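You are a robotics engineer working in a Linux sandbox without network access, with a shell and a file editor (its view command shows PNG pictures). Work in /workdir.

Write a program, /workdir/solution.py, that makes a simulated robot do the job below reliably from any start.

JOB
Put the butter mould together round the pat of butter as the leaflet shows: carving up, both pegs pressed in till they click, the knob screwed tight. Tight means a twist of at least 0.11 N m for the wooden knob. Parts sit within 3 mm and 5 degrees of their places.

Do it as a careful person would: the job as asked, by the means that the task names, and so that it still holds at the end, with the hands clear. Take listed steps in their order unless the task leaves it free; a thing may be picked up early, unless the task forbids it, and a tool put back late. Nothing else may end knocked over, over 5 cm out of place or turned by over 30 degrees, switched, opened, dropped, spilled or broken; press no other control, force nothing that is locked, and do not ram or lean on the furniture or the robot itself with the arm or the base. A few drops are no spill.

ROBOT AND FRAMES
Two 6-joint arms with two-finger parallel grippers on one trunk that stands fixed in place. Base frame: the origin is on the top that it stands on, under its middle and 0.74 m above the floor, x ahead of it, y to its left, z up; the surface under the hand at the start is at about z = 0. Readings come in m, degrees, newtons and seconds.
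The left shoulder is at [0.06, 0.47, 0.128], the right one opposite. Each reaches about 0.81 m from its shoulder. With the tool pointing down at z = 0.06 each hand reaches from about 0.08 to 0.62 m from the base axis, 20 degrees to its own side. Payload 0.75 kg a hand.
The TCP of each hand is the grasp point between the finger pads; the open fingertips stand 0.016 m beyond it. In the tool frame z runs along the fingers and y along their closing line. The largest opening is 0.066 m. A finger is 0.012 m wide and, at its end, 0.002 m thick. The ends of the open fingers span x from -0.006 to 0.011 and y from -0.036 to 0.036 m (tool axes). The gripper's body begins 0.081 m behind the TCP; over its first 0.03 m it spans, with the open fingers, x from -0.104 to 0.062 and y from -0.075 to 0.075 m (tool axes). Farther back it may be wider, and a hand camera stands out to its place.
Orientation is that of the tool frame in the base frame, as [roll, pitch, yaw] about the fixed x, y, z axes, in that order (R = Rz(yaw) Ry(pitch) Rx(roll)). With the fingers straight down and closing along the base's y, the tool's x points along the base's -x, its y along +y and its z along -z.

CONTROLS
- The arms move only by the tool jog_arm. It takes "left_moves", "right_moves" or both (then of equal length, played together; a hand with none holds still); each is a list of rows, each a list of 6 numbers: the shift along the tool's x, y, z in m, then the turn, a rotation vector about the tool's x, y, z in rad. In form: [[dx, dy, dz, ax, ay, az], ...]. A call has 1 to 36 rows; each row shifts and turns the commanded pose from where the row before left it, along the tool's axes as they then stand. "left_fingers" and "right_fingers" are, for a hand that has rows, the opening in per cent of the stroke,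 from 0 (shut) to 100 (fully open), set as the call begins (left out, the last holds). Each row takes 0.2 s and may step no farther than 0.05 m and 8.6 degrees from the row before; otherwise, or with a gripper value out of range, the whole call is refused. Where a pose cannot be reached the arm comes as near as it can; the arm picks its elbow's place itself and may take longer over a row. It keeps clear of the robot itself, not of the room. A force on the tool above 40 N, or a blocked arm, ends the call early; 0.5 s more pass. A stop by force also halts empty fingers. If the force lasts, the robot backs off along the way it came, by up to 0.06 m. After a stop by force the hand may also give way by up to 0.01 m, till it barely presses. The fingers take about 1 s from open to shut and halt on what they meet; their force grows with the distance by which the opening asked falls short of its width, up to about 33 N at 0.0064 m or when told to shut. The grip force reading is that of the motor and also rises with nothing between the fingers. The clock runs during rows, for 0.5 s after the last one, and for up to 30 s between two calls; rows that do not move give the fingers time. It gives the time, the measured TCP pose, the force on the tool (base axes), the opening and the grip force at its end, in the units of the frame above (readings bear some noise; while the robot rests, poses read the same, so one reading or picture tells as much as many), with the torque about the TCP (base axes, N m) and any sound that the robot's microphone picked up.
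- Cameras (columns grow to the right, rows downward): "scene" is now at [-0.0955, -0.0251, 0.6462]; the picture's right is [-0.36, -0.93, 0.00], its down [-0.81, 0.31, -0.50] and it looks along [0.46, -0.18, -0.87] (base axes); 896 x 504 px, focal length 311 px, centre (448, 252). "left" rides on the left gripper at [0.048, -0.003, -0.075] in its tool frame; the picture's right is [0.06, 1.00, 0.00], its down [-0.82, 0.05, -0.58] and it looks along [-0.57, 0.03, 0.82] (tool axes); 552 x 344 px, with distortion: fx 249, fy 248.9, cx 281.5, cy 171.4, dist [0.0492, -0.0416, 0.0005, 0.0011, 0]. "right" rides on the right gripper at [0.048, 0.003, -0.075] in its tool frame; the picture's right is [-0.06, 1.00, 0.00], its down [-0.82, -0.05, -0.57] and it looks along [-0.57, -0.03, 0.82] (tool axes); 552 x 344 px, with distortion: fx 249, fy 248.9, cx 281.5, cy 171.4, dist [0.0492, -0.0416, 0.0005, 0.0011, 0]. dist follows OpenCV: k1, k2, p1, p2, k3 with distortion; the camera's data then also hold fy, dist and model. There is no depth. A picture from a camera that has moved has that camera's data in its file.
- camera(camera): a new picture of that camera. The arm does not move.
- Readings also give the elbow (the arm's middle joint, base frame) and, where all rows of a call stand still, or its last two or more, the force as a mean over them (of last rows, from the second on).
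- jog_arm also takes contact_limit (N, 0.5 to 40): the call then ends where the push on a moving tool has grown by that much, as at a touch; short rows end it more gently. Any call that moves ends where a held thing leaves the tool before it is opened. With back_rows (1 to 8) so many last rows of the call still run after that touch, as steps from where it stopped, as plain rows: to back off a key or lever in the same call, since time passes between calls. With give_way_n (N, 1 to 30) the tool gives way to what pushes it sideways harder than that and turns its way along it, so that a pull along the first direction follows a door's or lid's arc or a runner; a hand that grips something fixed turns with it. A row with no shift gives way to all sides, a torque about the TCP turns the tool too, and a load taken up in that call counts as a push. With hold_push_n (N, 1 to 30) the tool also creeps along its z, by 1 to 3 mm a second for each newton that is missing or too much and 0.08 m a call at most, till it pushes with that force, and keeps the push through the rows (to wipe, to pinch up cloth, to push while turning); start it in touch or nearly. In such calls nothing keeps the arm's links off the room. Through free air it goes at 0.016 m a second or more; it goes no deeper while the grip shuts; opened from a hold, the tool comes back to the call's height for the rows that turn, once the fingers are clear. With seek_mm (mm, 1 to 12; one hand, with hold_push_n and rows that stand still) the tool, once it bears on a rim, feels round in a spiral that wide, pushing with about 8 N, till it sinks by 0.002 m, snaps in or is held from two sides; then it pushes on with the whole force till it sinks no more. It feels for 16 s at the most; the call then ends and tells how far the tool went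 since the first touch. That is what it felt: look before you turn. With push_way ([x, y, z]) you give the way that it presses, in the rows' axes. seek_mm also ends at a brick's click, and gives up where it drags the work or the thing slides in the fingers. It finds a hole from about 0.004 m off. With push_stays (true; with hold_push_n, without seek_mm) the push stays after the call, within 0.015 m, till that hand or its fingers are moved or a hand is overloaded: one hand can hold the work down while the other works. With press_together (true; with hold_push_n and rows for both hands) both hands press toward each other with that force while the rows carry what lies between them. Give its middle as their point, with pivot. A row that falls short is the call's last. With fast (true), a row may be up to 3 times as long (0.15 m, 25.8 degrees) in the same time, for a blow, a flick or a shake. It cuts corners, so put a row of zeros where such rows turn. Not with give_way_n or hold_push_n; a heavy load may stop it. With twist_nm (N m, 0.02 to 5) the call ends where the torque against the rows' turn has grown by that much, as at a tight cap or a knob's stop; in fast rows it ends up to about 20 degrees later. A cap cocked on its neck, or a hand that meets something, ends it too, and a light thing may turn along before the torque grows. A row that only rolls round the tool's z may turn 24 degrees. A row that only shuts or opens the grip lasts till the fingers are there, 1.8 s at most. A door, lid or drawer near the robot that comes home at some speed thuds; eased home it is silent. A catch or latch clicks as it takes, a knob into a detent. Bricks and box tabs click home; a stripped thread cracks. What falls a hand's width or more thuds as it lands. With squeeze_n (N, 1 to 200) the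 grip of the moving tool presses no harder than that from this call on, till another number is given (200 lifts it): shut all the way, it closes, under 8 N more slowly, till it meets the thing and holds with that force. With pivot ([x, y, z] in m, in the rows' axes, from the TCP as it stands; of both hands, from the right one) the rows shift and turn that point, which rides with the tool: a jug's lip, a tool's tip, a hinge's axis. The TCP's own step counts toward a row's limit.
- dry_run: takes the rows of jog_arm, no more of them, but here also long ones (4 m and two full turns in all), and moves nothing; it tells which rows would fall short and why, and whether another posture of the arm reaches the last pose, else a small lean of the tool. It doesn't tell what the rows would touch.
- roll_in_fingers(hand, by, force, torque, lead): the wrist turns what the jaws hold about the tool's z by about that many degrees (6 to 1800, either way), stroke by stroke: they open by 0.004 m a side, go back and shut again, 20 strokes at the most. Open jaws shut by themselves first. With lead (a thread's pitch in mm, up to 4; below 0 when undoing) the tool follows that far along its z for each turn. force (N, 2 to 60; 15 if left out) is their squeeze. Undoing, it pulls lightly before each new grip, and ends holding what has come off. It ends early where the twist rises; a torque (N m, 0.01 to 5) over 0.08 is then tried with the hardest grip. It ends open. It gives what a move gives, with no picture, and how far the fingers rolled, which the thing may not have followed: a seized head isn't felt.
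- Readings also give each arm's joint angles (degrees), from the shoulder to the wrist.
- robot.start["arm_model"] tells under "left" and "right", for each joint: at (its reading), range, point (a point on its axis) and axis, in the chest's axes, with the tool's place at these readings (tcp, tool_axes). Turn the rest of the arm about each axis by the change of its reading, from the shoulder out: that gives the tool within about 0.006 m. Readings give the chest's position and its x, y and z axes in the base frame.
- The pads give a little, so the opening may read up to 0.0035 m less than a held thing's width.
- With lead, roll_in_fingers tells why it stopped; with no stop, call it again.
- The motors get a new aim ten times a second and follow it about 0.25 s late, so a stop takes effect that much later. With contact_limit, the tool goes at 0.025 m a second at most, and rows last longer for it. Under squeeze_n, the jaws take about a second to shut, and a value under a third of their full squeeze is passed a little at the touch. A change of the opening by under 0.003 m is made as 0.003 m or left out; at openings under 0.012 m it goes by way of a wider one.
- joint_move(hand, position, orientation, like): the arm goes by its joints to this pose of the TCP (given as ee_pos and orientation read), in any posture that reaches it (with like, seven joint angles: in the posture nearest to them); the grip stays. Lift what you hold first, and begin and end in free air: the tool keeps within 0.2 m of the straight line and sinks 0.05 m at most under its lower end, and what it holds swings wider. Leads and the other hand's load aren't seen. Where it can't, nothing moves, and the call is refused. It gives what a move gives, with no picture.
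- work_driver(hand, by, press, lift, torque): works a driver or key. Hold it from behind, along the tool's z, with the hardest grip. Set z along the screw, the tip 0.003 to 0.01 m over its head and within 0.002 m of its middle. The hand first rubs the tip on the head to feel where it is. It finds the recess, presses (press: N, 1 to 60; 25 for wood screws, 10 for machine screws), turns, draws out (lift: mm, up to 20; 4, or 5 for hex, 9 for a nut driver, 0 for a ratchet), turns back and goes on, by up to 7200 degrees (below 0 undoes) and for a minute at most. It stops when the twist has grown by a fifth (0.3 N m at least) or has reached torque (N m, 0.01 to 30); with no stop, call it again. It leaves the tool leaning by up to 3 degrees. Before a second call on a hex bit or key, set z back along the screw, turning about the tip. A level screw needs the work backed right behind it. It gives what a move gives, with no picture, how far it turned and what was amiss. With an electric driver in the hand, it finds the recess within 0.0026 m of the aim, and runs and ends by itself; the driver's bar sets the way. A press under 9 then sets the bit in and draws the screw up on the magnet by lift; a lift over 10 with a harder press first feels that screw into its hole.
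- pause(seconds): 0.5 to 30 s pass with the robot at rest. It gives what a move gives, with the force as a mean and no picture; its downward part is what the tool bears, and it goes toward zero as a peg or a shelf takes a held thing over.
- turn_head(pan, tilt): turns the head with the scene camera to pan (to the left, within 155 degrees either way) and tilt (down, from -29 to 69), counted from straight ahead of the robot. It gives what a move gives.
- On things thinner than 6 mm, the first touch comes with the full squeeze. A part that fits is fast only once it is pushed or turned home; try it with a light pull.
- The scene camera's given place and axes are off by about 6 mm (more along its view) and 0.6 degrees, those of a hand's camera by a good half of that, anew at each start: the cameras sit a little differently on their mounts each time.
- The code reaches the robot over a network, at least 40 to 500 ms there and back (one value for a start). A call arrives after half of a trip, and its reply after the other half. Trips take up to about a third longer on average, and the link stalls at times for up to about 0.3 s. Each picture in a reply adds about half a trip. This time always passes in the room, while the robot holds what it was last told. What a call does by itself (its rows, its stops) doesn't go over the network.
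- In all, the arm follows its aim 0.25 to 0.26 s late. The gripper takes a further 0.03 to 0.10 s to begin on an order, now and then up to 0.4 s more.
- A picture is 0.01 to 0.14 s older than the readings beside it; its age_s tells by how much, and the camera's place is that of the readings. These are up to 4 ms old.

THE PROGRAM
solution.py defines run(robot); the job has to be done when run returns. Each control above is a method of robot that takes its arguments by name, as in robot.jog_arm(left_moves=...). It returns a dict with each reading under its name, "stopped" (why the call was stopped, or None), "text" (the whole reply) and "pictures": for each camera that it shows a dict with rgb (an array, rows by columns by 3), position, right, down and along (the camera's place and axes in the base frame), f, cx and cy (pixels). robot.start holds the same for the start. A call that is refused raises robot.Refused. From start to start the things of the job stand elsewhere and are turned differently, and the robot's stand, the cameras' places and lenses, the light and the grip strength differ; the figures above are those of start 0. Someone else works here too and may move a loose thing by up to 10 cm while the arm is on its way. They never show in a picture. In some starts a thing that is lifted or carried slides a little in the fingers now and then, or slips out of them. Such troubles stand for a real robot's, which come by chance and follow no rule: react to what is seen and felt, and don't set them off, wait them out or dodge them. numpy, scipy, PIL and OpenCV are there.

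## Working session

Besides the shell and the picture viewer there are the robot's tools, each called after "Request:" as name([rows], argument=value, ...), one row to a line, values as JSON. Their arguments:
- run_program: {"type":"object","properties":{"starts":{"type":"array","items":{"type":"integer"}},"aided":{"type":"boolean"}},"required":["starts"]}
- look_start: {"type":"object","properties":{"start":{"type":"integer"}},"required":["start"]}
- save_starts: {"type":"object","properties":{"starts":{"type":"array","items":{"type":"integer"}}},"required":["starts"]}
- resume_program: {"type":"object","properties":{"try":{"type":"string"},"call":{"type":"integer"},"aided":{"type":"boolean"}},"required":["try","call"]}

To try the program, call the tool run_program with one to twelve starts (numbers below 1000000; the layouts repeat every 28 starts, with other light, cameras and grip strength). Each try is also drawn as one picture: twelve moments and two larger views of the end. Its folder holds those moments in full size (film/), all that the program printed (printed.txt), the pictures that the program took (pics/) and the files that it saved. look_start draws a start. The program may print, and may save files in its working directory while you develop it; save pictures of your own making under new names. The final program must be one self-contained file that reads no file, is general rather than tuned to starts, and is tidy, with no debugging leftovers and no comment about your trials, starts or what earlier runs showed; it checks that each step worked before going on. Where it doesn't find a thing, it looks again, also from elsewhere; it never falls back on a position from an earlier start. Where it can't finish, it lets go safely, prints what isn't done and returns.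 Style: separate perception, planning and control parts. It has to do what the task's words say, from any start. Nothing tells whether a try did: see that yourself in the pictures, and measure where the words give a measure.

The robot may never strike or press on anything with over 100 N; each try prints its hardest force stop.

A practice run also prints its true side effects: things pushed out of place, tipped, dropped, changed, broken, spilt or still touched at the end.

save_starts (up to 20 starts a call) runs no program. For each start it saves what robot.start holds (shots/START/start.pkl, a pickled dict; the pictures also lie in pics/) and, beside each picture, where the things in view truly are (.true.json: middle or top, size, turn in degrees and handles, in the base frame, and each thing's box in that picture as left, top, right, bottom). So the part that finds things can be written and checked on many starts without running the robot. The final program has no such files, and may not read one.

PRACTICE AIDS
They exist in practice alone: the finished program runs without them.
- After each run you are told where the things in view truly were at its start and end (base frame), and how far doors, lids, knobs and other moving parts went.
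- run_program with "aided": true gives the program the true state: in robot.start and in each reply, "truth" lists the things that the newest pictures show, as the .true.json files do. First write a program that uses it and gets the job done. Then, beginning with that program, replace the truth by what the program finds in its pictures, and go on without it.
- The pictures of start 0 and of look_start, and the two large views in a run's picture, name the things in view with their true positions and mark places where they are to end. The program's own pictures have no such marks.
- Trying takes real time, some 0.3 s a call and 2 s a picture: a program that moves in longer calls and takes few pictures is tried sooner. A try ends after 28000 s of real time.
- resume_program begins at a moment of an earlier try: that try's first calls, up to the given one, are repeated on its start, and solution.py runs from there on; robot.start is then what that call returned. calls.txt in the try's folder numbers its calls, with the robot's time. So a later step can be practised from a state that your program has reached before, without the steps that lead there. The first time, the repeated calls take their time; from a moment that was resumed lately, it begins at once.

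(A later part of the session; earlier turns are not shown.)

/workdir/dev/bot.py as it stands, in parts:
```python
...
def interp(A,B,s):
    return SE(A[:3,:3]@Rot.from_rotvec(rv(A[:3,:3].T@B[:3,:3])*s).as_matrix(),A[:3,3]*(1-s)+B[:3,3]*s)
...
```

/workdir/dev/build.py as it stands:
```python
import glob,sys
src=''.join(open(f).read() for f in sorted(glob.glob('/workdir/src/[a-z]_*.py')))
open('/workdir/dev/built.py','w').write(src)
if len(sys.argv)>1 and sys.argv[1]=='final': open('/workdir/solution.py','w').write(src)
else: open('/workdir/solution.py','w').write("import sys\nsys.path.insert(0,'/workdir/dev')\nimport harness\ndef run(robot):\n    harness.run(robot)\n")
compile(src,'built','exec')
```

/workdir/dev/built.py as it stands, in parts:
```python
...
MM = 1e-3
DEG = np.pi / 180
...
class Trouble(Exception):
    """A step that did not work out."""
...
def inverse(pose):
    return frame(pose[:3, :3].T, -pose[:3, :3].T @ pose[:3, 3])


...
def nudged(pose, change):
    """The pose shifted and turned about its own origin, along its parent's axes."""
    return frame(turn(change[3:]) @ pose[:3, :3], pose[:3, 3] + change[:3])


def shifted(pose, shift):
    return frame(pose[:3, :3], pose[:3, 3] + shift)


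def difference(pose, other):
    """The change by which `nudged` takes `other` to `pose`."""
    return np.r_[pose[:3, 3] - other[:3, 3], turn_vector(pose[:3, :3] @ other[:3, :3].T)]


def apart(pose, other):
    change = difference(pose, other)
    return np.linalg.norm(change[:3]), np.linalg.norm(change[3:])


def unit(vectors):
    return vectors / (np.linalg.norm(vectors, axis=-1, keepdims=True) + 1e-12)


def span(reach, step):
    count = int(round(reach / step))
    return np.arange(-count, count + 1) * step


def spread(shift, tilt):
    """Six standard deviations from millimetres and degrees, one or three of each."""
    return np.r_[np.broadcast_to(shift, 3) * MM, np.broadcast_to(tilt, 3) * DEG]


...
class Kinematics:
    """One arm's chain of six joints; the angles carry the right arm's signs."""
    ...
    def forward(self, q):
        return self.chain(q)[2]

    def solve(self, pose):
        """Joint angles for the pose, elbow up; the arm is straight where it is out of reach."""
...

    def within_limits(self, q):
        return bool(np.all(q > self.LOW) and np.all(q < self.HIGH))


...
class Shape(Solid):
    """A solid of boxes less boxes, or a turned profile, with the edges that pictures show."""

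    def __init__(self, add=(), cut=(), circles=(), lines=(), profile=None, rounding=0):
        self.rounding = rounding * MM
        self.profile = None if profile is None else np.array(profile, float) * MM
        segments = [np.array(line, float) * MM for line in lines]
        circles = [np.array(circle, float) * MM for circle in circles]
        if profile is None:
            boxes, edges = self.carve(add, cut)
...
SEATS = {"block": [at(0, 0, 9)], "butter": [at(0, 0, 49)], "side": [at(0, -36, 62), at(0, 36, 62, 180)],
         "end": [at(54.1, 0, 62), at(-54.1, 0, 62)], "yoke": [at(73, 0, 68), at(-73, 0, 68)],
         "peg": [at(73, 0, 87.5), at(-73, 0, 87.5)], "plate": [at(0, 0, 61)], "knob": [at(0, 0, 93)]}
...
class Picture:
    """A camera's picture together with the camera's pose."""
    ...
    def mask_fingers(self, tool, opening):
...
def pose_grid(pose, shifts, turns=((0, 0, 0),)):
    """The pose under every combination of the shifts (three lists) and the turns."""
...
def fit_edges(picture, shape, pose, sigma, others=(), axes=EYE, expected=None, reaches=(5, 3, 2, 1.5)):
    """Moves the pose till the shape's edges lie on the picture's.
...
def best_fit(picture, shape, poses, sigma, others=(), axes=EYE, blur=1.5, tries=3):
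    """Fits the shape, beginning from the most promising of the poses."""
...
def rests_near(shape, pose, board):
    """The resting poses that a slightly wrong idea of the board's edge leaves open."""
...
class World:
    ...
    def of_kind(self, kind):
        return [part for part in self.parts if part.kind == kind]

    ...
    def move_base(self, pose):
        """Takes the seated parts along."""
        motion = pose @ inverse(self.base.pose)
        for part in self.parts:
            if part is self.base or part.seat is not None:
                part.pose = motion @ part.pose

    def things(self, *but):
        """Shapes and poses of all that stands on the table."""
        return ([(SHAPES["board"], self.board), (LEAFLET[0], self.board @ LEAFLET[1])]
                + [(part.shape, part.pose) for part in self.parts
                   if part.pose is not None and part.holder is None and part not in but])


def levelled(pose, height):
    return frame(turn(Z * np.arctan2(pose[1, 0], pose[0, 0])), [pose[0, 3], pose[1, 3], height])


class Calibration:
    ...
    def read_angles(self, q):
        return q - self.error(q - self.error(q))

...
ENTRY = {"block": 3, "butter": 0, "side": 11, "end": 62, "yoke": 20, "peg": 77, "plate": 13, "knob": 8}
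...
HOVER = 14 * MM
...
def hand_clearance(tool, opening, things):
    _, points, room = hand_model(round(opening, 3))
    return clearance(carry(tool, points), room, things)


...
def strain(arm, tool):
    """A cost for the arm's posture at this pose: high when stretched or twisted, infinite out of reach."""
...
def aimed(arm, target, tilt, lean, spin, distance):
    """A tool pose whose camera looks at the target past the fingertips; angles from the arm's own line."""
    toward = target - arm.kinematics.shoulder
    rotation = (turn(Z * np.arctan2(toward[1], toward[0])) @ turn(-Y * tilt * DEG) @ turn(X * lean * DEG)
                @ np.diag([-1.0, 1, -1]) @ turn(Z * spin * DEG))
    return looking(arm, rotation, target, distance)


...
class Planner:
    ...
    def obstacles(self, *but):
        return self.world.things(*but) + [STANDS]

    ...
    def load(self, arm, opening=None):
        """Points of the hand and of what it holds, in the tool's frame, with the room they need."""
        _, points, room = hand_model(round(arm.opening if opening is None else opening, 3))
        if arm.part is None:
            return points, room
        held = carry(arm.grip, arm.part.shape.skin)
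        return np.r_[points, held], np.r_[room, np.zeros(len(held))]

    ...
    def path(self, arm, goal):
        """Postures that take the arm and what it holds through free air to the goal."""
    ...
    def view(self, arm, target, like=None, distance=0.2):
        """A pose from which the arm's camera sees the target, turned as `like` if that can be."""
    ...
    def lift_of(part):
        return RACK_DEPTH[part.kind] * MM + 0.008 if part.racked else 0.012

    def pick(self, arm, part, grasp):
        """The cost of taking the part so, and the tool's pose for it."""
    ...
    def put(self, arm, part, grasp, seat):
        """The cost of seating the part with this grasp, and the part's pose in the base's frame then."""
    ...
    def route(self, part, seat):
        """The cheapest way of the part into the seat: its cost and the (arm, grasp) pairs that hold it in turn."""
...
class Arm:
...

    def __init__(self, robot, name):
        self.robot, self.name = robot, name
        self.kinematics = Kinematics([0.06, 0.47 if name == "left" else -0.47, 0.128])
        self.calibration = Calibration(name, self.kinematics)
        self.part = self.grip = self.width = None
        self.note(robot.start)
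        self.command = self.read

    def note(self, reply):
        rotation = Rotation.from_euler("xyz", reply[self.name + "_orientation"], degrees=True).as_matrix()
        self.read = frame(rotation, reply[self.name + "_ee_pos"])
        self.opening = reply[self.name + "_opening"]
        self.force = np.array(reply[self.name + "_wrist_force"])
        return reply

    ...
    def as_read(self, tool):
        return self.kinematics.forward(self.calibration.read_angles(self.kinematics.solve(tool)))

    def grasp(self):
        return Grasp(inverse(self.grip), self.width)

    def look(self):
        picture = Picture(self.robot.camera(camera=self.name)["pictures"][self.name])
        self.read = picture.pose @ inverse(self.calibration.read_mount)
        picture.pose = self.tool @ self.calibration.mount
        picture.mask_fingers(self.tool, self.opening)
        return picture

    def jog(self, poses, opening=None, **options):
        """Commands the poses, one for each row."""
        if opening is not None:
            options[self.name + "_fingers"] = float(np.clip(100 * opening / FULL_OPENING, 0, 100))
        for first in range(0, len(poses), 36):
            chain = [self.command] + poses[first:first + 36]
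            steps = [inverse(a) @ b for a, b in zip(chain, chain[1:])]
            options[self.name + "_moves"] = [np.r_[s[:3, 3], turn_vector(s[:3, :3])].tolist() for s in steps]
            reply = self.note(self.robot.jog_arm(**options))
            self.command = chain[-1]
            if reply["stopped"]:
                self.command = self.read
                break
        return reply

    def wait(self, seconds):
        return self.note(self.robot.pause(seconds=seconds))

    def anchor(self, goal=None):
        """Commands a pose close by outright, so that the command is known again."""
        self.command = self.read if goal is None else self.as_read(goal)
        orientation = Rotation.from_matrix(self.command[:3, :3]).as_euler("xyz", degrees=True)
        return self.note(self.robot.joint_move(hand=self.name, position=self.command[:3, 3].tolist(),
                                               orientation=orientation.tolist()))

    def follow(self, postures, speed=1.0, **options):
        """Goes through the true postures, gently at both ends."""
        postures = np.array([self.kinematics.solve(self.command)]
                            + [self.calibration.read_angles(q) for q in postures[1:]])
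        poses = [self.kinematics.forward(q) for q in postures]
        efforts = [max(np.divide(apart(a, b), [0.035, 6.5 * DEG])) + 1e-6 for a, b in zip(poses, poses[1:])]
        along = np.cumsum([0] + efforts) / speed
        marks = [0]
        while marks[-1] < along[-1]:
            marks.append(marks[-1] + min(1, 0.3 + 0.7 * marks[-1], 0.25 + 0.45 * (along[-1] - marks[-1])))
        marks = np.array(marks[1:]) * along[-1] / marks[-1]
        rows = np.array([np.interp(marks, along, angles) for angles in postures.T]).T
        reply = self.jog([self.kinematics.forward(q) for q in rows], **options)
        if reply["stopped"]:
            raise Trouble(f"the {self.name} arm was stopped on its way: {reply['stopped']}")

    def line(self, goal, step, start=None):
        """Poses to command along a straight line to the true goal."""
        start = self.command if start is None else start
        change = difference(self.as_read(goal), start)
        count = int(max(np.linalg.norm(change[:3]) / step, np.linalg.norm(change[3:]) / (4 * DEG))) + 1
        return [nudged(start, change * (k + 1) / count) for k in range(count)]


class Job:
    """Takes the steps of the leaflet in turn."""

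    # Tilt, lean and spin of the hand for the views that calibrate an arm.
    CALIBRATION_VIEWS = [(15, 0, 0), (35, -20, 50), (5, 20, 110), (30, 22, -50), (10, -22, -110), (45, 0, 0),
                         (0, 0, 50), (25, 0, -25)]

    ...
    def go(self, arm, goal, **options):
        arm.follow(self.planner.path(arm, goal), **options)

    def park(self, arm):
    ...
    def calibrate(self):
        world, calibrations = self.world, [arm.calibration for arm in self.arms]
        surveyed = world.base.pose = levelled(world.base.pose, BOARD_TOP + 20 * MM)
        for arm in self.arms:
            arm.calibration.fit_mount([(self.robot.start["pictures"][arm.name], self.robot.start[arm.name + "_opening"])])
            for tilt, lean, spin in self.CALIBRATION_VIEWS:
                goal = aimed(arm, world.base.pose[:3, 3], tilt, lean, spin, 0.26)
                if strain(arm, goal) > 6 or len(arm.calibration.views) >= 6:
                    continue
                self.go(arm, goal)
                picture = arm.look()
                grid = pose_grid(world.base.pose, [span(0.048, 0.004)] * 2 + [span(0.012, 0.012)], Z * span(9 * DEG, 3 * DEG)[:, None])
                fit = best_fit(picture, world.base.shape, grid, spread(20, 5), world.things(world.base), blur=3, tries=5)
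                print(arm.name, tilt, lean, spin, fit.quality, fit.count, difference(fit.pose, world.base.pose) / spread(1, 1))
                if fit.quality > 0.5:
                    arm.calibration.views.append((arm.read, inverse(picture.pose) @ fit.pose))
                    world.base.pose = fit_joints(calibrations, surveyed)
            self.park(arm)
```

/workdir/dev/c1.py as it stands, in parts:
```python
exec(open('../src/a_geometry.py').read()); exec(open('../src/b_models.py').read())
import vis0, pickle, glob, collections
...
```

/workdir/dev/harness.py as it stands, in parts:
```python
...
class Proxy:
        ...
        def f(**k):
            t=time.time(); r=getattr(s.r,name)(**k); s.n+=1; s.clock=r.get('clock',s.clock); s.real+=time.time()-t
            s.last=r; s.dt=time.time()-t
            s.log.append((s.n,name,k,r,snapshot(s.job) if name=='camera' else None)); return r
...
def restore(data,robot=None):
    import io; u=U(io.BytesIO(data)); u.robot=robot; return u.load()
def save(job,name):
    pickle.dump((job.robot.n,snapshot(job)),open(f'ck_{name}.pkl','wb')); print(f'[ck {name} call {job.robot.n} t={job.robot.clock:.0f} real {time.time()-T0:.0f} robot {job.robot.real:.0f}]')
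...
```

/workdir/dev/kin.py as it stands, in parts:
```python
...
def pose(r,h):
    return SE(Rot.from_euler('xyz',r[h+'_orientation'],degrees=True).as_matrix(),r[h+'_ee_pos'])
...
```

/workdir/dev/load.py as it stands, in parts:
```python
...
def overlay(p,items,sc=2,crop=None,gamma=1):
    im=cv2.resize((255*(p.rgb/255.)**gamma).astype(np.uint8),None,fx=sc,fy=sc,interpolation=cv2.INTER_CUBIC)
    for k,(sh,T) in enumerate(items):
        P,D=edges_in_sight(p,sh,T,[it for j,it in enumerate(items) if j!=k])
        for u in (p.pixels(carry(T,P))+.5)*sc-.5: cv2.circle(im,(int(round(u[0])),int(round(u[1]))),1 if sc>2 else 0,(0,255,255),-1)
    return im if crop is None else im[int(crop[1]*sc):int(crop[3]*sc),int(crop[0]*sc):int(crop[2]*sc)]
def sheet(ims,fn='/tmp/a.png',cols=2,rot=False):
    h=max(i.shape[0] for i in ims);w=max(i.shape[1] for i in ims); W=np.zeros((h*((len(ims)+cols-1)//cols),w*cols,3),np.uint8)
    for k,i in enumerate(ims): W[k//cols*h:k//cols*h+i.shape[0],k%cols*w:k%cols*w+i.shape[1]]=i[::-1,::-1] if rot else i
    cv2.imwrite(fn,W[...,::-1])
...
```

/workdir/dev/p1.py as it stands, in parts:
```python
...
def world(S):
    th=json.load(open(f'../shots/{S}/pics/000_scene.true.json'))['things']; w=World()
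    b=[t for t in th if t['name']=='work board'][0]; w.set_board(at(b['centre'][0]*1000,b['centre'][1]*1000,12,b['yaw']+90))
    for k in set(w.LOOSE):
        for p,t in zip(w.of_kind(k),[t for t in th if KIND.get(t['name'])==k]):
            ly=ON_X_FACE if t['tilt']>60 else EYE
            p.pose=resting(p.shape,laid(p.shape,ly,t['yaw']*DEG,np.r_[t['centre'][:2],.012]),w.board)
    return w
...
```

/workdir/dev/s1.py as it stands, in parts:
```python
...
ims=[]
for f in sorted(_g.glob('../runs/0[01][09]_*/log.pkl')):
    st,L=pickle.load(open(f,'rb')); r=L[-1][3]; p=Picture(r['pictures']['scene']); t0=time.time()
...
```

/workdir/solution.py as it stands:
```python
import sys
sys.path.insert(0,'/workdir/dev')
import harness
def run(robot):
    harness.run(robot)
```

View /tmp/a.png

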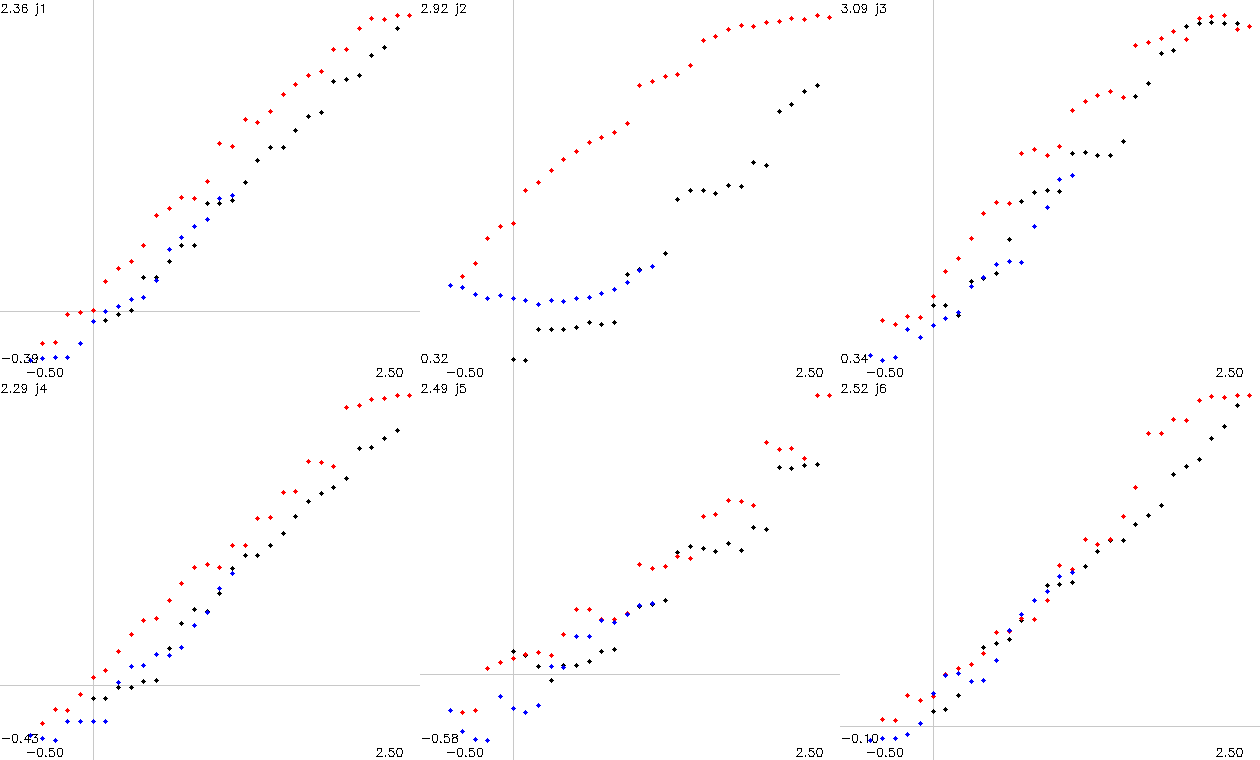

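```bash
cd /workdir; python - <<'E'
import re
s=open('src/f_arm.py').read()
s=s[:s.index("    def line(self")]+'''    def move(self, change, step=4 * MM, **options):
        """Shifts and turns the commanded pose in a straight line, by a change given as for `nudged`."""
        change = np.r_[change, np.zeros(6 - len(change))]
        count = int(max(np.linalg.norm(change[:3]) / step, np.linalg.norm(change[3:]) / (step / MM * 0.4 * DEG))) + 1
        return self.jog([nudged(self.command, change * (k + 1) / count) for k in range(count)], **options)

    def miss(self, goal):
        """The change of the command that would take the tool to the goal."""
        return difference(self.as_read(goal), self.read)

    def settle(self, goal, within=spread([1, 1, 1.5], 0.35), tries=5):
        """Corrects the command till the tool rests at the goal."""
        for _ in range(tries):
            miss = self.miss(goal)
            print("   settle", miss / spread(1, 1))
            if np.all(np.abs(miss) < within):
                return True
            self.move(miss)
        return False

    def reach(self, goal, step=6 * MM, **options):
        """Goes straight to a goal close by, allowing for where the tool has come to rest."""
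        return self.move(self.miss(goal), step, **options)

    def fingers(self, opening, **options):
        return self.jog([self.command], opening, **options)
'''
open('src/f_arm.py','w').write(s)
s=open('src/g_job.py').read()
s=s.replace('''                print(arm.name, tilt, lean, spin, fit.quality, fit.count, difference(fit.pose, world.base.pose) / spread(1, 1))\n''','')
s+='''
    def spot(self, picture, part, reach, guesses=None):
        """Fits a part that lies within `reach` of where it was last seen."""
        fits, step = [], max(1.5 * MM, reach / 8)
        twist = [0] if part.shape.profile is not None else span(reach / MM * 0.5 * DEG, step / MM * DEG)
        for guess in guesses or [part.pose]:
            grid = pose_grid(guess, [span(reach, step)] * 2 + [[0]], np.outer(twist, Z))
            fits.append(best_fit(picture, part.shape, grid, spread([8, 8, 3], [1.5, 1.5, 6]),
                                 self.world.things(part), blur=step / MM))
        fit = max(fits, key=lambda f: f.quality)
        print("  spot", part.kind, round(fit.quality, 2), fit.count, difference(fit.pose, part.pose) / spread(1, 1))
        return fit

    def in_hand(self, arm, picture):
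        """Fits the held part anew."""
        tool = arm.tool
        fit = fit_edges(picture, arm.part.shape, tool @ arm.grip, spread([3, 0.7, 3], [1, 4, 1]), axes=tool[:3, :3])
        grip = inverse(tool) @ fit.pose
        print("  held", round(fit.quality, 2), fit.count, difference(grip, arm.grip) / spread(1, 1))
        arm.grip = grip
        return fit

    def fetch(self, part, seat):
        planner = self.planner
        (arm, grasp), = planner.route(part, seat)[1]
        tool = planner.pick(arm, part, grasp)[1]
        self.go(arm, planner.view(arm, part.pose[:3, 3], tool), opening=grasp.opening)
        guesses = None if part.racked else rests_near(part.shape, part.pose, self.world.board)
        part.pose = self.spot(arm.look(), part, 0.016, guesses).pose
        tool = planner.pick(arm, part, grasp)[1]
        self.go(arm, shifted(tool, -0.035 * tool[:3, 2]))
        for back in (0.012, 0.0):
            part.pose = self.spot(arm.look(), part, 0.006).pose
            tool = planner.pick(arm, part, grasp)[1]
            goal = shifted(tool, -back * tool[:3, 2])
            arm.reach(goal)
            arm.settle(goal)
        part.pose = self.spot(arm.look(), part, 0.003).pose
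        arm.grip = inverse(arm.tool) @ part.pose
        print("  grip", difference(inverse(arm.grip), inverse(tool) @ tool @ inverse(part.pose) @ tool) / spread(1, 1))
        reply = arm.fingers(0, squeeze_n=4.5 if part.kind == "butter" else 200)
        print("  shut", arm.opening, reply[arm.name + "_grasp_force"])
        arm.part, arm.width, part.holder = part, grasp.width, arm
        arm.move(Z * (planner.lift_of(part) + 0.025))
        part.racked = False
        self.in_hand(arm, arm.look())
        return arm

    def see_base(self, picture, arm):
        base = self.world.base
        others = self.world.things(base) + ([(arm.part.shape, arm.tool @ arm.grip)] if arm.part else [])
        grid = pose_grid(base.pose, [span(0.008, 0.002)] * 2 + [[0]], np.outer(span(2 * DEG, DEG), Z))
        fit = best_fit(picture, base.shape, grid, spread([5, 5, 2], [0.5, 0.5, 2]), others, blur=2)
        print("  base", round(fit.quality, 2), fit.count, difference(fit.pose, base.pose) / spread(1, 1))
        self.world.move_base(levelled(fit.pose, base.pose[2, 3]))
        return fit.pose

    def hover(self, arm, seat):
        part = arm.part
        place = self.planner.put(arm, part, arm.grasp(), seat)[1]
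        self.go(arm, shifted(self.world.base.pose @ place @ inverse(arm.grip), Z * (ENTRY[part.kind] * MM + HOVER + 0.01)))
        return place
'''
open('src/g_job.py','w').write(s)
E
cat > dev/exp.py <<'E'
from built import *
import harness,time,pickle
from harness import save
RESUME=('011_start28','cal')
def main(job):
    for a in job.arms: a.anchor()
    part=job.world.of_kind('block')[0]; seat=SEATS['block'][0]
    a=job.fetch(part,seat); save(job,'held')
    place=job.hover(a,seat)
    for h in (12,4):
        p=a.look(); job.in_hand(a,p); B=job.see_base(p,a)
        goal=shifted(B@place@inverse(a.grip),Z*(3+h)*MM); a.reach(goal); a.settle(goal)
    p=a.look(); job.in_hand(a,p); B=job.see_base(p,a); print('off',difference(inverse(B)@a.tool@a.grip,place)/spread(1,1))
E
python dev/build.py
cat > dev/show.py <<'E'
# usage: show.py RUN idx... : overlays of the world model (as at the NEXT snapshot) on the run's pictures
import sys; sys.path.insert(0,'/workdir/dev')
exec(open('/workdir/dev/load.py').read()); import harness,built
run=sorted(_g.glob(f'/workdir/runs/{sys.argv[1]}*'))[0]; st,L=pickle.load(open(run+'/log.pkl','rb')); C=[l for l in L if l[1]=='camera']
print([l[0] for l in C]); ims=[]
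for k in map(int,sys.argv[2:]):
    n,_,kw,r,snap=C[k]; name=kw['camera']; job=harness.restore(snap); p=Picture(r['pictures'][name]); items=job.world.things()
    if name!='scene':
        a=job.arms[name=='right']; a.read=p.pose@inverse(a.calibration.read_mount); p.pose=a.tool@a.calibration.mount; p.mask_fingers(a.tool,a.opening)
        if a.part: items.append((a.part.shape,a.tool@a.grip))
    im=overlay(p,[(s,T) for s,T in items if hasattr(s,'outline')],float(os.environ.get('SC',1.4)),gamma=.8) if not os.environ.get('RAW') else cv2.resize((255*(p.rgb/255.)**.8).astype(np.uint8),None,fx=float(os.environ.get('SC',1.4)),fy=float(os.environ.get('SC',1.4)),interpolation=cv2.INTER_CUBIC)
    if name!='scene': im[cv2.resize(cv2.morphologyEx(p.clear,cv2.MORPH_GRADIENT,np.ones((2,2))),im.shape[1::-1],interpolation=0)>0]=(255,0,255)
    cv2.putText(im,str(n),(5,20),0,.7,(255,0,0),2); ims.append(im)
sheet(ims,cols=min(2,len(ims)))
E
```

```text
(no output)
```

Request:
resume_program(try="011_start28", call=28)

```text
start 28: the program ran to its end; ended at 127 s after 25 calls; force stops 0; side effects: mould print is still touched; picture: runs/015_start28/film.png
truly, at the start (base frame, m): butter mould base middle [0.315, -0.06, 0.022], turned -90.0 degrees; carved print block middle [0.235, 0.264, 0.018], turned 169.0 degrees; butter pat middle [0.385, 0.116, 0.034], turned 1.0 degrees; grooved side board middle [0.423, -0.295, 0.052], turned -90.0 degrees; grooved side board middle [0.487, -0.295, 0.052], turned -90.0 degrees; end board middle [0.295, -0.221, 0.043], turned -90.0 degrees; end board middle [0.295, -0.269, 0.043], turned -90.0 degrees; clamp yoke middle [0.19, -0.256, 0.023], turned 128.0 degrees; clamp yoke middle [0.272, -0.431, 0.029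], turned 172.0 degrees; press plate middle [0.48, 0.14, 0.022], turned -90.0 degrees; locking peg middle [0.465, -0.032, 0.06], turned -90.0 degrees; locking peg middle [0.465, -0.088, 0.06], turned -90.0 degrees; wooden knob middle [0.401, 0.306, 0.028], turned -9.0 degrees; work board middle [0.38, -0.06, 0.024], turned -90.0 degrees; butter mould leaflet middle [0.645, 0.21, 0.133], turned -90.0 degrees
truly, at the end (base frame, m): butter mould base middle [0.315, -0.06, 0.022], turned -90.0 degrees; carved print block middle [0.315, -0.059, 0.043], turned -90.0 degrees; butter pat middle [0.385, 0.116, 0.034], turned 1.0 degrees; grooved side board middle [0.423, -0.295, 0.052], turned -90.0 degrees; grooved side board middle [0.487, -0.295, 0.052], turned -90.0 degrees; end board middle [0.295, -0.221, 0.043], turned -90.0 degrees; end board middle [0.295, -0.269, 0.043], turned -90.0 degrees; clamp yoke middle [0.19, -0.256, 0.023], turned 128.0 degrees; clamp yoke middle [0.272, -0.431, 0.029], turned 172.0 degrees; press plate middle [0.48, 0.14, 0.022], turned -90.0 degrees; locking peg middle [0.465, -0.032, 0.06], turned -90.0 degrees; locking peg middle [0.465, -0.088, 0.06], turned -90.0 degrees; work board middle [0.38, -0.06, 0.024], turned -90.0 degrees; butter mould leaflet middle [0.645, 0.21, 0.133], turned -90.0 degrees
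  spot block 0.88 230 [-0.89 -6.96 -0.85  1.3  10.63  5.13]
  spot block 0.98 147 [-0.2  -0.21  1.32  0.33  0.37 -0.12]
   settle [-3.42  3.01 -3.4   0.51  0.06 -0.12]
   settle [-0.12 -0.19  0.7   0.07 -0.15 -0.24]
  spot block 0.97 143 [-0.03  0.17  0.21 -0.16  0.03  0.01]
   settle [ 0.04  0.58 -0.96  0.02  0.07 -0.17]
  spot block 0.89 158 [ 0.08 -0.23  0.12  0.25 -0.01 -0.01]
  grip [-0.01  0.58  0.92  0.03  0.09  0.13]
  shut 0.0577 25.2
  held 0.83 153 [-0.43 -0.19 -0.26 -0.1  -0.02 -0.24]
[ck held call 42 t=110 real 12 robot 11]
  held 0.83 157 [-0.15 -0.16 -0.07 -0.16 -0.26 -0.1 ]
  base 0.99 130 [ 0.79 -1.26  1.14 -0.1   0.45 -0.14]
   settle [ 0.43  0.62  0.99 -0.01  0.17 -0.13]
  held 0.84 157 [-0.   -0.   -0.    0.04  0.07  0.02]
  base 0.9 174 [-0.05 -0.39  1.18 -0.13  0.43  0.02]
   settle [ 1.57  1.68 -0.17  0.23 -0.3   0.38]
   settle [ 1.17  1.38  0.73  0.13 -0.3   0.08]
   settle [-0.03 -1.72  3.73 -0.57 -0.   -0.07]
   settle [-0.03 -0.42  3.23 -0.07 -0.2  -0.04]
   settle [-0.43 -0.62  3.23 -0.07 -0.1  -0.05]
  held 0.85 157 [ 0.    0.01 -0.01  0.08  0.    0.04]
  base 0.78 210 [ 0.28  0.09  1.17 -0.15  0.5   0.01]
off [ 1.26 -0.33  6.38 -0.02 -0.43 -0.17]
[ck end call 53 t=126 real 20 robot 19]
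```

```bash
cd /workdir; python dev/show.py 015 0 2 4 7
```

```text
[32, 34, 37, 39, 42, 44, 46, 53]
```

View /tmp/a.png

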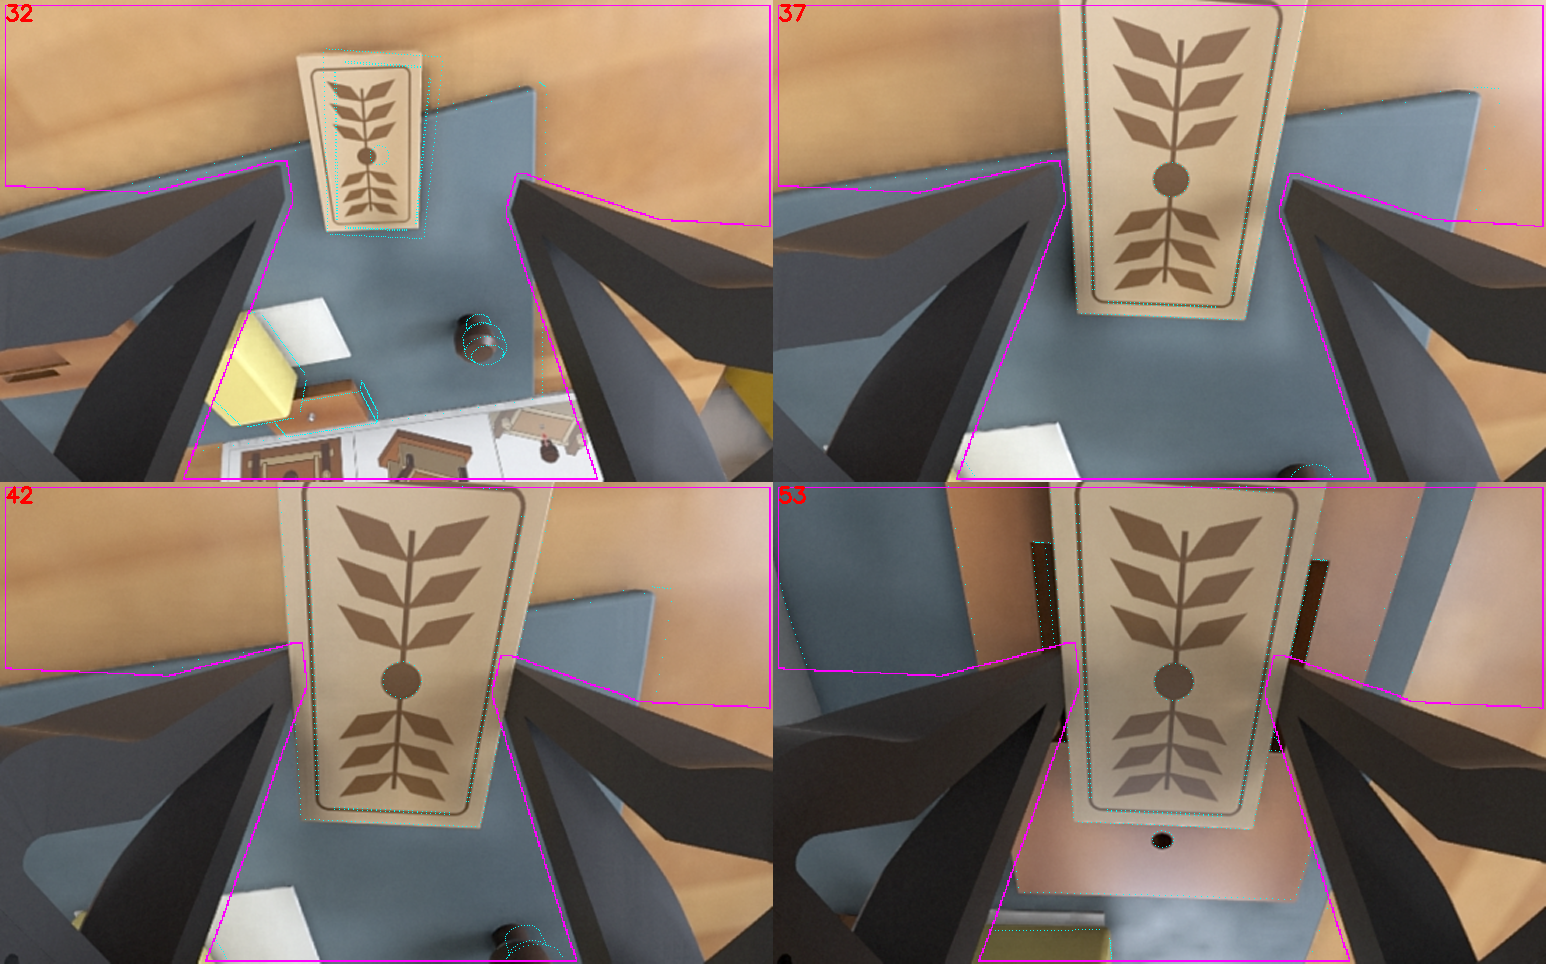

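```bash
cd /workdir; cat > dev/exp.py <<'E'
from built import *
import harness,time,pickle
from harness import save
RESUME=('015_start28','end')
S=spread(1,1)
def main(job):
    a=job.arms[0]; place=job.planner.put(a,a.part,a.grasp(),SEATS['block'][0])[1]; rng=np.random.default_rng(1)
    def see(tag):
        p=a.look(); job.in_hand(a,p); B=job.see_base(p,a); print(tag,difference(inverse(B)@a.tool@a.grip,place)/S); return B
    for k in range(5):
        B=see('start'); goal=shifted(B@place@inverse(a.grip),Z*6*MM+np.r_[rng.uniform(-1.5,1.5,2),0]*MM); a.reach(goal); a.reach(goal); see('before')
        t=job.robot.clock
        r=a.jog([a.command]*2,hold_push_n=10,seek_mm=4,push_way=(-a.tool[2,:3]).tolist())
        print('  ->',r['stopped'],round(job.robot.clock-t,1),r['left_wrist_force'],[l for l in r['text'].split('\n') if not l.startswith(('left_','right_','chest','head','clock'))],difference(a.read,a.command)/S)
        see('AFTER')
        a.command=a.read; a.move(Z*.03); a.anchor(); 
E
python dev/build.py
```

```text
(no output)
```

Request:
resume_program(try="015_start28", call=53)

```text
start 28: the program ran to its end; ended at 259 s after 40 calls; force stops 0; side effects: mould print is still touched; picture: runs/016_start28/film.png
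truly, at the start (base frame, m): butter mould base middle [0.315, -0.06, 0.022], turned -90.0 degrees; carved print block middle [0.235, 0.264, 0.018], turned 169.0 degrees; butter pat middle [0.385, 0.116, 0.034], turned 1.0 degrees; grooved side board middle [0.423, -0.295, 0.052], turned -90.0 degrees; grooved side board middle [0.487, -0.295, 0.052], turned -90.0 degrees; end board middle [0.295, -0.221, 0.043], turned -90.0 degrees; end board middle [0.295, -0.269, 0.043], turned -90.0 degrees; clamp yoke middle [0.19, -0.256, 0.023], turned 128.0 degrees; clamp yoke middle [0.272, -0.431, 0.029], turned 172.0 degrees; press plate middle [0.48, 0.14, 0.022], turned -90.0 degrees; locking peg middle [0.465, -0.032, 0.06], turned -90.0 degrees; locking peg middle [0.465, -0.088, 0.06], turned -90.0 degrees; wooden knob middle [0.401, 0.306, 0.028], turned -9.0 degrees; work board middle [0.38, -0.06, 0.024], turned -90.0 degrees; butter mould leaflet middle [0.645, 0.21, 0.133], turned -90.0 degrees
truly, at the end (base frame, m): butter mould base middle [0.298, -0.043, 0.022], turned -85.0 degrees; carved print block middle [0.291, -0.043, 0.041], turned -87.0 degrees; butter pat middle [0.385, 0.116, 0.034], turned 1.0 degrees; grooved side board middle [0.423, -0.295, 0.052], turned -90.0 degrees; grooved side board middle [0.487, -0.295, 0.052], turned -90.0 degrees; end board middle [0.295, -0.221, 0.043], turned -90.0 degrees; end board middle [0.295, -0.269, 0.043], turned -90.0 degrees; clamp yoke middle [0.19, -0.256, 0.023], turned 128.0 degrees; clamp yoke middle [0.272, -0.431, 0.029], turned 172.0 degrees; press plate middle [0.48, 0.14, 0.022], turned -90.0 degrees; locking peg middle [0.465, -0.032, 0.06], turned -90.0 degrees; locking peg middle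 [0.465, -0.088, 0.06], turned -90.0 degrees; work board middle [0.38, -0.06, 0.024], turned -90.0 degrees; butter mould leaflet middle [0.645, 0.21, 0.133], turned -90.0 degrees
2 [ 0.11 -0.07  1.22 -0.1   0.42 -0.02]
before [ 2.7  -0.27 -0.11 -0.33 -2.46  0.27]
  -> None 18.8 [1.9, -1.1, 15.3] ["left joints allow a turn about the tool's z of: [320.0, -20.0]", 'the left tool went since the first touch: [-0.0013, 0.0022, -0.0002]'] [ -0.05   3.55 -19.1    0.18   0.49   1.49]
  held 0.85 161 [-0.14  0.   -0.05  0.05  0.5  -0.07]
  base 0.76 181 [-1.19  2.85  1.22 -0.11  0.38  1.69]
AFTER [ 0.03  0.08 -1.01 -0.69 -0.06  0.09]
  held 0.84 161 [-0.    0.01 -0.02  0.03 -0.03 -0.01]
  base 0.72 209 [-0.24  2.14  1.23 -0.08  0.39 -0.15]
start [ 3.53  1.47  3.43 -0.04 -2.39 -0.15]
  held 0.84 161 [ 0.03  0.   -0.09  0.12 -0.43  0.02]
  base 0.73 203 [ 0.09 -0.17  1.19 -0.13  0.34  0.01]
before [ 1.01  0.31 -0.72  0.26 -0.79  0.07]
  -> None 18.7 [2.7, -9.0, 13.6] ["left joints allow a turn about the tool's z of: [320.0, -20.0]", 'the left tool went since the first touch: [0.0, 0.0015, 0.0]'] [  0.17   2.84 -18.14  -0.42  -0.17  -0.1 ]
  held 0.85 164 [-0.03  0.    0.04 -0.23 -0.42 -0.15]
  base 0.77 187 [-0.12  0.74  1.03 -0.1   0.39 -0.6 ]
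AFTER [ 0.46 -0.1  -0.86 -0.46  0.97  0.57]
  held 0.85 161 [-0.09 -0.01 -0.07  0.21  1.36  0.08]
  base 0.88 226 [ 0.06  6.45  1.34 -0.12  0.37  1.58]
start [ 4.62 -4.82  2.31  0.53 -0.31  1.5 ]
  held 0.85 161 [-0.03 -0.   -0.01 -0.07  0.47 -0.02]
  base 0.83 204 [ 0.08 -0.12  1.04 -0.12  0.44 -0.  ]
before [-0.58  4.05  1.8   0.23 -0.33 -0.46]
  -> None 18.6 [11.7, -17.3, 8.2] ["left joints allow a turn about the tool's z of: [320.0, -20.0]", 'the left tool went since the first touch: [0.0, 0.0002, -0.0062]'] [  2.42   2.55 -15.46  -1.17   0.06  -1.04]
  held 0.51 175 [-0.32 -0.77 -1.99 -1.68  2.84  0.94]
  base 0.52 226 [ 0.32 -2.72 -0.36  0.37 -0.05 -1.83]
AFTER [-0.22  2.54 -0.89  1.66  5.28 -1.46]
  held 0.51 191 [-0.49  0.14 -0.69 -0.37  0.98 -0.08]
  base 0.78 206 [-4.69  6.56  1.3  -0.11  0.42  1.13]
start [ 1.9  11.23  0.23  3.56  2.12 -2.86]
  held 0.52 195 [-0.34  0.   -0.04 -0.13  1.17  0.09]
  base 0.78 192 [ 0.33 -0.25  1.22 -0.12  0.43  0.03]
before [ 0.58 -0.38  3.92 -0.14  0.5  -0.17]
  -> None 18.7 [0.9, 6.8, 7.3] ["left joints allow a turn about the tool's z of: [330.0, -10.0]", 'the left tool went since the first touch: [-0.001, 0.0016, -0.0037]'] [ -3.83   2.7  -14.91  -0.83  -0.76   1.86]
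  held 0.49 203 [-0.2   0.05 -1.71  1.14  2.04  0.35]
  base 0.78 213 [-3.31  0.7   1.4  -0.12  0.39  0.96]
AFTER [ 0.22 -2.78  0.21 -2.28  4.3   0.62]
[ck end call 93 t=259 real 122 robot 120]
```

```bash
cd /workdir; head -14 runs/016_start28/printed.txt; python - <<'E'
import pickle
st,L=pickle.load(open('runs/016_start28/log.pkl','rb'))
for n,name,k,r,_ in L[:18]:
    if name!='camera': print(n,name,{a:b for a,b in k.items() if 'moves' not in a},r['left_ee_pos'],r['left_wrist_force'],r['clock'])
E
```

```text
  held 0.85 157 [ 0.01  0.01 -0.01  0.04  0.    0.01]
  base 0.79 210 [-0.15  0.04  1.31 -0.13  0.5   0.02]
start [ 1.21 -0.37  6.54 -0.07 -0.41 -0.16]
  held 0.86 157 [-0.   -0.   -0.   -0.01  0.01  0.01]
  base 0.77 192 [-0.09  0.11  1.29 -0.09  0.46 -0.03]
before [ 1.87 -0.24  2.87  0.02 -0.34  0.25]
  -> None 19.1 [-7.5, 14.4, 10.8] ["left joints allow a turn about the tool's z of: [320.0, -20.0]", 'the left tool went since the first touch: [-0.0007, -0.0001, -0.0001]'] [ -2.11   0.84 -27.72   0.41   0.7    1.16]
  held 0.86 157 [ 0.08  0.01 -0.09 -0.04 -2.1  -0.06]
  base 0.77 182 [-0.6  -0.04  1.35 -0.08  0.44  1.18]
AFTER [-0.03 -0.28 -1.49 -0.28 -0.62  0.01]
  held 0.85 157 [ 0.   -0.   -0.01 -0.04 -0.06 -0.02]
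  base 0.75 190 [ 0.25 -0.11  1.36 -0.09  0.46  0.03]
start [ 2.24  0.76  4.19  0.38 -2.23 -0.62]
  held 0.85 157 [ 0.18  0.05 -0.34  0.49 -1.91  0.13]
55 jog_arm {} [0.3179, -0.0517, 0.0569] [7.6, -13.5, 0.1] 128.6
56 jog_arm {} [0.3176, -0.0508, 0.055] [8.0, -15.6, -1.1] 129.7
58 jog_arm {'hold_push_n': 10, 'seek_mm': 4, 'push_way': [-0.17054996109120424, -0.0007974429435605925, 0.9853487072384782]} [0.3168, -0.0523, 0.0499] [-7.5, 14.4, 10.8] 148.8
60 jog_arm {} [0.3165, -0.051, 0.0609] [-3.7, 7.5, -2.4] 152.1
61 joint_move {'hand': 'left', 'position': [0.3165, -0.051, 0.0609], 'orientation': [179.7, -9.499999999999995, -89.5]} [0.316, -0.0503, 0.0562] [-0.9, -0.7, 2.7] 153.2
63 jog_arm {} [0.3165, -0.0489, 0.0512] [5.4, -10.4, 6.1] 155.1
64 jog_arm {} [0.3169, -0.0494, 0.0511] [7.8, -13.2, 2.4] 156.4
66 jog_arm {'hold_push_n': 10, 'seek_mm': 4, 'push_way': [-0.20410234664368446, -0.0012393017118096856, 0.9789487709915202]} [0.3152, -0.0497, 0.0499] [1.9, -1.1, 15.3] 175.2
68 jog_arm {} [0.3142, -0.0451, 0.0584] [-1.9, 5.1, -4.3] 178.4
69 joint_move {'hand': 'left', 'position': [0.3142, -0.0451, 0.0584], 'orientation': [179.59999999999997, -10.800000000000002, -87.6]} [0.3136, -0.0443, 0.0549] [-0.2, -1.4, 3.5] 179.6
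71 jog_arm {} [0.3148, -0.0466, 0.05] [7.7, -11.9, 4.5] 181.7
```

```bash
cd /workdir; python - <<'E'
s=open('src/a_geometry.py').read()
s=s.replace('''    def within_limits''','''    def levers(self, q):
        """How far the tool sinks for each radian that a joint turns."""
        height = self.forward(q)[2, 3]
        return np.array([height - self.forward(q + 1e-4 * step)[2, 3] for step in np.eye(6)]) / 1e-4

    def within_limits''')
open('src/a_geometry.py','w').write(s)
s=open('src/f_arm.py').read()
s=s[:s.index("    def wait(self")]+'''    def wait(self, seconds):
        return self.note(self.robot.pause(seconds=seconds))

    def anchor(self):
        """Commands the present pose outright, so that the command is known again."""
        self.command = self.led(self.kinematics.solve(self.read), 0)
        orientation = Rotation.from_matrix(self.command[:3, :3]).as_euler("xyz", degrees=True)
        return self.note(self.robot.joint_move(hand=self.name, position=self.command[:3, 3].tolist(),
                                               orientation=orientation.tolist()))

    def led(self, q, way):
        """The command that brings the joints to q against their weight and friction, as they turn this way."""
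        levers = self.kinematics.levers(q)
        lead = way * (self.DRAG + self.LOAD_DRAG * np.abs(levers)) - self.SAG * levers
        return self.kinematics.forward(q + lead + self.trim)

    def run(self, postures, **options):
        """Goes through the postures, given as the motors count them, one for each row."""
        postures = np.array([self.kinematics.solve(self.read), *postures])
        ways = np.tanh(np.diff(postures, axis=0) / (0.04 * DEG))
        poses = [self.led(q, way) for q, way in zip(postures[1:], ways)]
        self.way = ways[-1]
        return self.jog(poses + [poses[-1], self.led(postures[-1], 0)], **options)

    def follow(self, postures, speed=1.0, **options):
        """Goes through the true postures, gently at both ends."""
        postures = np.array([self.calibration.read_angles(q) for q in postures])
        poses = [self.kinematics.forward(q) for q in postures]
        efforts = [max(np.divide(apart(a, b), [0.035, 6.5 * DEG])) + 1e-6 for a, b in zip(poses, poses[1:])]
        along = np.cumsum([0] + efforts) / speed
        marks = [0]
        while marks[-1] < along[-1]:
            marks.append(marks[-1] + min(1, 0.2 + 0.7 * marks[-1], 0.15 + 0.45 * (along[-1] - marks[-1])))
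        marks = np.array(marks[1:]) * along[-1] / marks[-1]
        reply = self.run(np.array([np.interp(marks, along, angles) for angles in postures.T]).T, **options)
        if reply["stopped"]:
            raise Trouble(f"the {self.name} arm was stopped on its way: {reply['stopped']}")

    def trace(self, tools, **options):
        """Takes the tool through the true poses, one for each row."""
        return self.run([self.calibration.read_angles(self.kinematics.solve(tool)) for tool in tools], **options)

    def reach(self, goal, step=5 * MM, **options):
        """Goes straight to a goal close by."""
        return self.trace(line(self.tool, goal, step), **options)

    def settle(self, goal, within=spread([0.8, 0.8, 1.2], 0.3), tries=4):
        """Goes to the goal, and again till the tool rests there."""
        for _ in range(tries):
            self.reach(goal)
            miss = difference(goal, self.tool)
            print("   settle", miss / spread(1, 1))
            if np.all(np.abs(miss) < within):
                return True
            self.trim += 0.6 * (self.kinematics.solve(goal) - self.kinematics.solve(self.tool))
        return False

    def fingers(self, opening, **options):
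        return self.jog([self.command], opening, **options)
'''
s=s.replace('''    def __init__(self, robot, name):
''','''    # How far each joint sags for a metre of lever, and how far friction holds it back, idle and for a metre of lever.
    SAG = np.array([0, 1.75, 1.35, 2.5, 2.5, 0]) * DEG
    DRAG = np.array([0.15, 0, 0, 0.15, 0.15, 0.15]) * DEG
    LOAD_DRAG = np.array([0, 1.6, 1.0, 0, 0, 0]) * DEG

    def __init__(self, robot, name):
''').replace("        self.note(robot.start)\n","        self.trim = np.zeros(6)\n        self.note(robot.start)\n")
s=s.replace('''        for first in range(0, len(poses), 36):
''','''        poses = [pose for a, b in zip([self.command] + poses, poses) for pose in line(a, b, 0.048, 8.4 * DEG)]
        for first in range(0, len(poses), 36):
''')
open('src/f_arm.py','w').write(s)
s=open('src/a_geometry.py').read()
s=s.replace('''def unit(vectors):''','''def line(start, end, step, twist=None):
    """Evenly spaced poses after `start` and up to `end`."""
    count = int(max(np.divide(apart(end, start), [step, twist or step / MM * 0.4 * DEG]))) + 1
    return [nudged(start, difference(end, start) * (k + 1) / count) for k in range(count)]


def unit(vectors):''')
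open('src/a_geometry.py','w').write(s)
E
cat > dev/exp.py <<'E'
from built import *
import harness,time,pickle
from harness import save
RESUME=('011_start28','cal')
def main(job):
    rng=np.random.default_rng(0); D=[]
    for a in job.arms:
      a.trim=np.zeros(6); a.anchor()
      for k in range(10):
        while True:
            tg=np.array([rng.uniform(.15,.5),np.sign(a.kinematics.shoulder[1])*rng.uniform(-.15,.4),rng.uniform(.1,.16)])
            goal=aimed(a,tg,rng.uniform(0,40),rng.uniform(-20,20),rng.uniform(-90,90),0.18)
            if strain(a,goal)<4 and hand_clearance(goal,.066,job.planner.obstacles())>0.028: break
        job.go(a,goal)
        def rec(tag,g): D.append((a.name,k,tag,a.kinematics.solve(a.tool),a.kinematics.solve(g),a.way,difference(a.tool,g)))
        rec('go',goal)
        for d in (Z*.02,-Z*.02,rng.normal(0,.002,3),rng.normal(0,.002,3),rng.normal(0,.006,3)):
            g=shifted(a.tool,d); a.reach(g); rec(np.linalg.norm(d),g)
        g=a.tool; a.wait(4); rec('wait',g)
      job.park(a)
    pickle.dump(D,open('D.pkl','wb'))
E
python dev/build.py; cat > dev/j3.py <<'E'
exec(open('load.py').read())
D=pickle.load(open(sorted(_g.glob('../runs/*/D.pkl'))[-1],'rb'))
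for h,sg in (('left',1),('right',-1)):
    k=Kinematics([.06,.47*sg,.128]); d=[x for x in D if x[0]==h]
    for i in range(7): E=np.array([x[6] for x in d[i::7]])/spread(1,1); print(h,i,E.mean(0),E.std(0))
    d=[x for x in d if x[2]!='wait']
    E=np.array([x[3]-x[4] for x in d])/DEG; W=np.array([x[5] for x in d]); L=np.array([k.levers(x[4]) for x in d])
    for j in range(6):
        A=np.c_[np.ones(len(d)),L[:,j],W[:,j],W[:,j]*abs(L[:,j])]; x=np.linalg.solve(A.T@A+np.eye(4)*[1e-3,.01,1e-3,.01],A.T@E[:,j]); print(' j',j+1,x,E[:,j].std().round(2),(A@x-E[:,j]).std().round(2))
E
```

```text
(no output)
```

Request:
resume_program(try="011_start28", call=28)

```text
start 28: the program ran to its end; ended at 480 s after 145 calls; force stops 0; side effects: none; picture: runs/017_start28/film.png
truly, at the start (base frame, m): butter mould base middle [0.315, -0.06, 0.022], turned -90.0 degrees; carved print block middle [0.235, 0.264, 0.018], turned 169.0 degrees; butter pat middle [0.385, 0.116, 0.034], turned 1.0 degrees; grooved side board middle [0.423, -0.295, 0.052], turned -90.0 degrees; grooved side board middle [0.487, -0.295, 0.052], turned -90.0 degrees; end board middle [0.295, -0.221, 0.043], turned -90.0 degrees; end board middle [0.295, -0.269, 0.043], turned -90.0 degrees; clamp yoke middle [0.19, -0.256, 0.023], turned 128.0 degrees; clamp yoke middle [0.272, -0.431, 0.029], turned 172.0 degrees; press plate middle [0.48, 0.14, 0.022], turned -90.0 degrees; locking peg middle [0.465, -0.032, 0.06], turned -90.0 degrees; locking peg middle [0.465, -0.088, 0.06], turned -90.0 degrees; wooden knob middle [0.401, 0.306, 0.028], turned -9.0 degrees; work board middle [0.38, -0.06, 0.024], turned -90.0 degrees; butter mould leaflet middle [0.645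, 0.21, 0.133], turned -90.0 degrees
truly, at the end (base frame, m): butter mould base middle [0.315, -0.06, 0.022], turned -90.0 degrees; carved print block middle [0.235, 0.264, 0.018], turned 169.0 degrees; butter pat middle [0.385, 0.116, 0.034], turned 1.0 degrees; grooved side board middle [0.423, -0.295, 0.052], turned -90.0 degrees; grooved side board middle [0.487, -0.295, 0.052], turned -90.0 degrees; end board middle [0.295, -0.221, 0.043], turned -90.0 degrees; end board middle [0.295, -0.269, 0.043], turned -90.0 degrees; clamp yoke middle [0.19, -0.256, 0.023], turned 128.0 degrees; clamp yoke middle [0.272, -0.431, 0.029], turned 172.0 degrees; press plate middle [0.48, 0.14, 0.022], turned -90.0 degrees; locking peg middle [0.465, -0.032, 0.06], turned -90.0 degrees; locking peg middle [0.465, -0.088, 0.06], turned -90.0 degrees; wooden knob middle [0.401, 0.306, 0.028], turned -9.0 degrees
[ck end call 173 t=480 real 87 robot 85]
```

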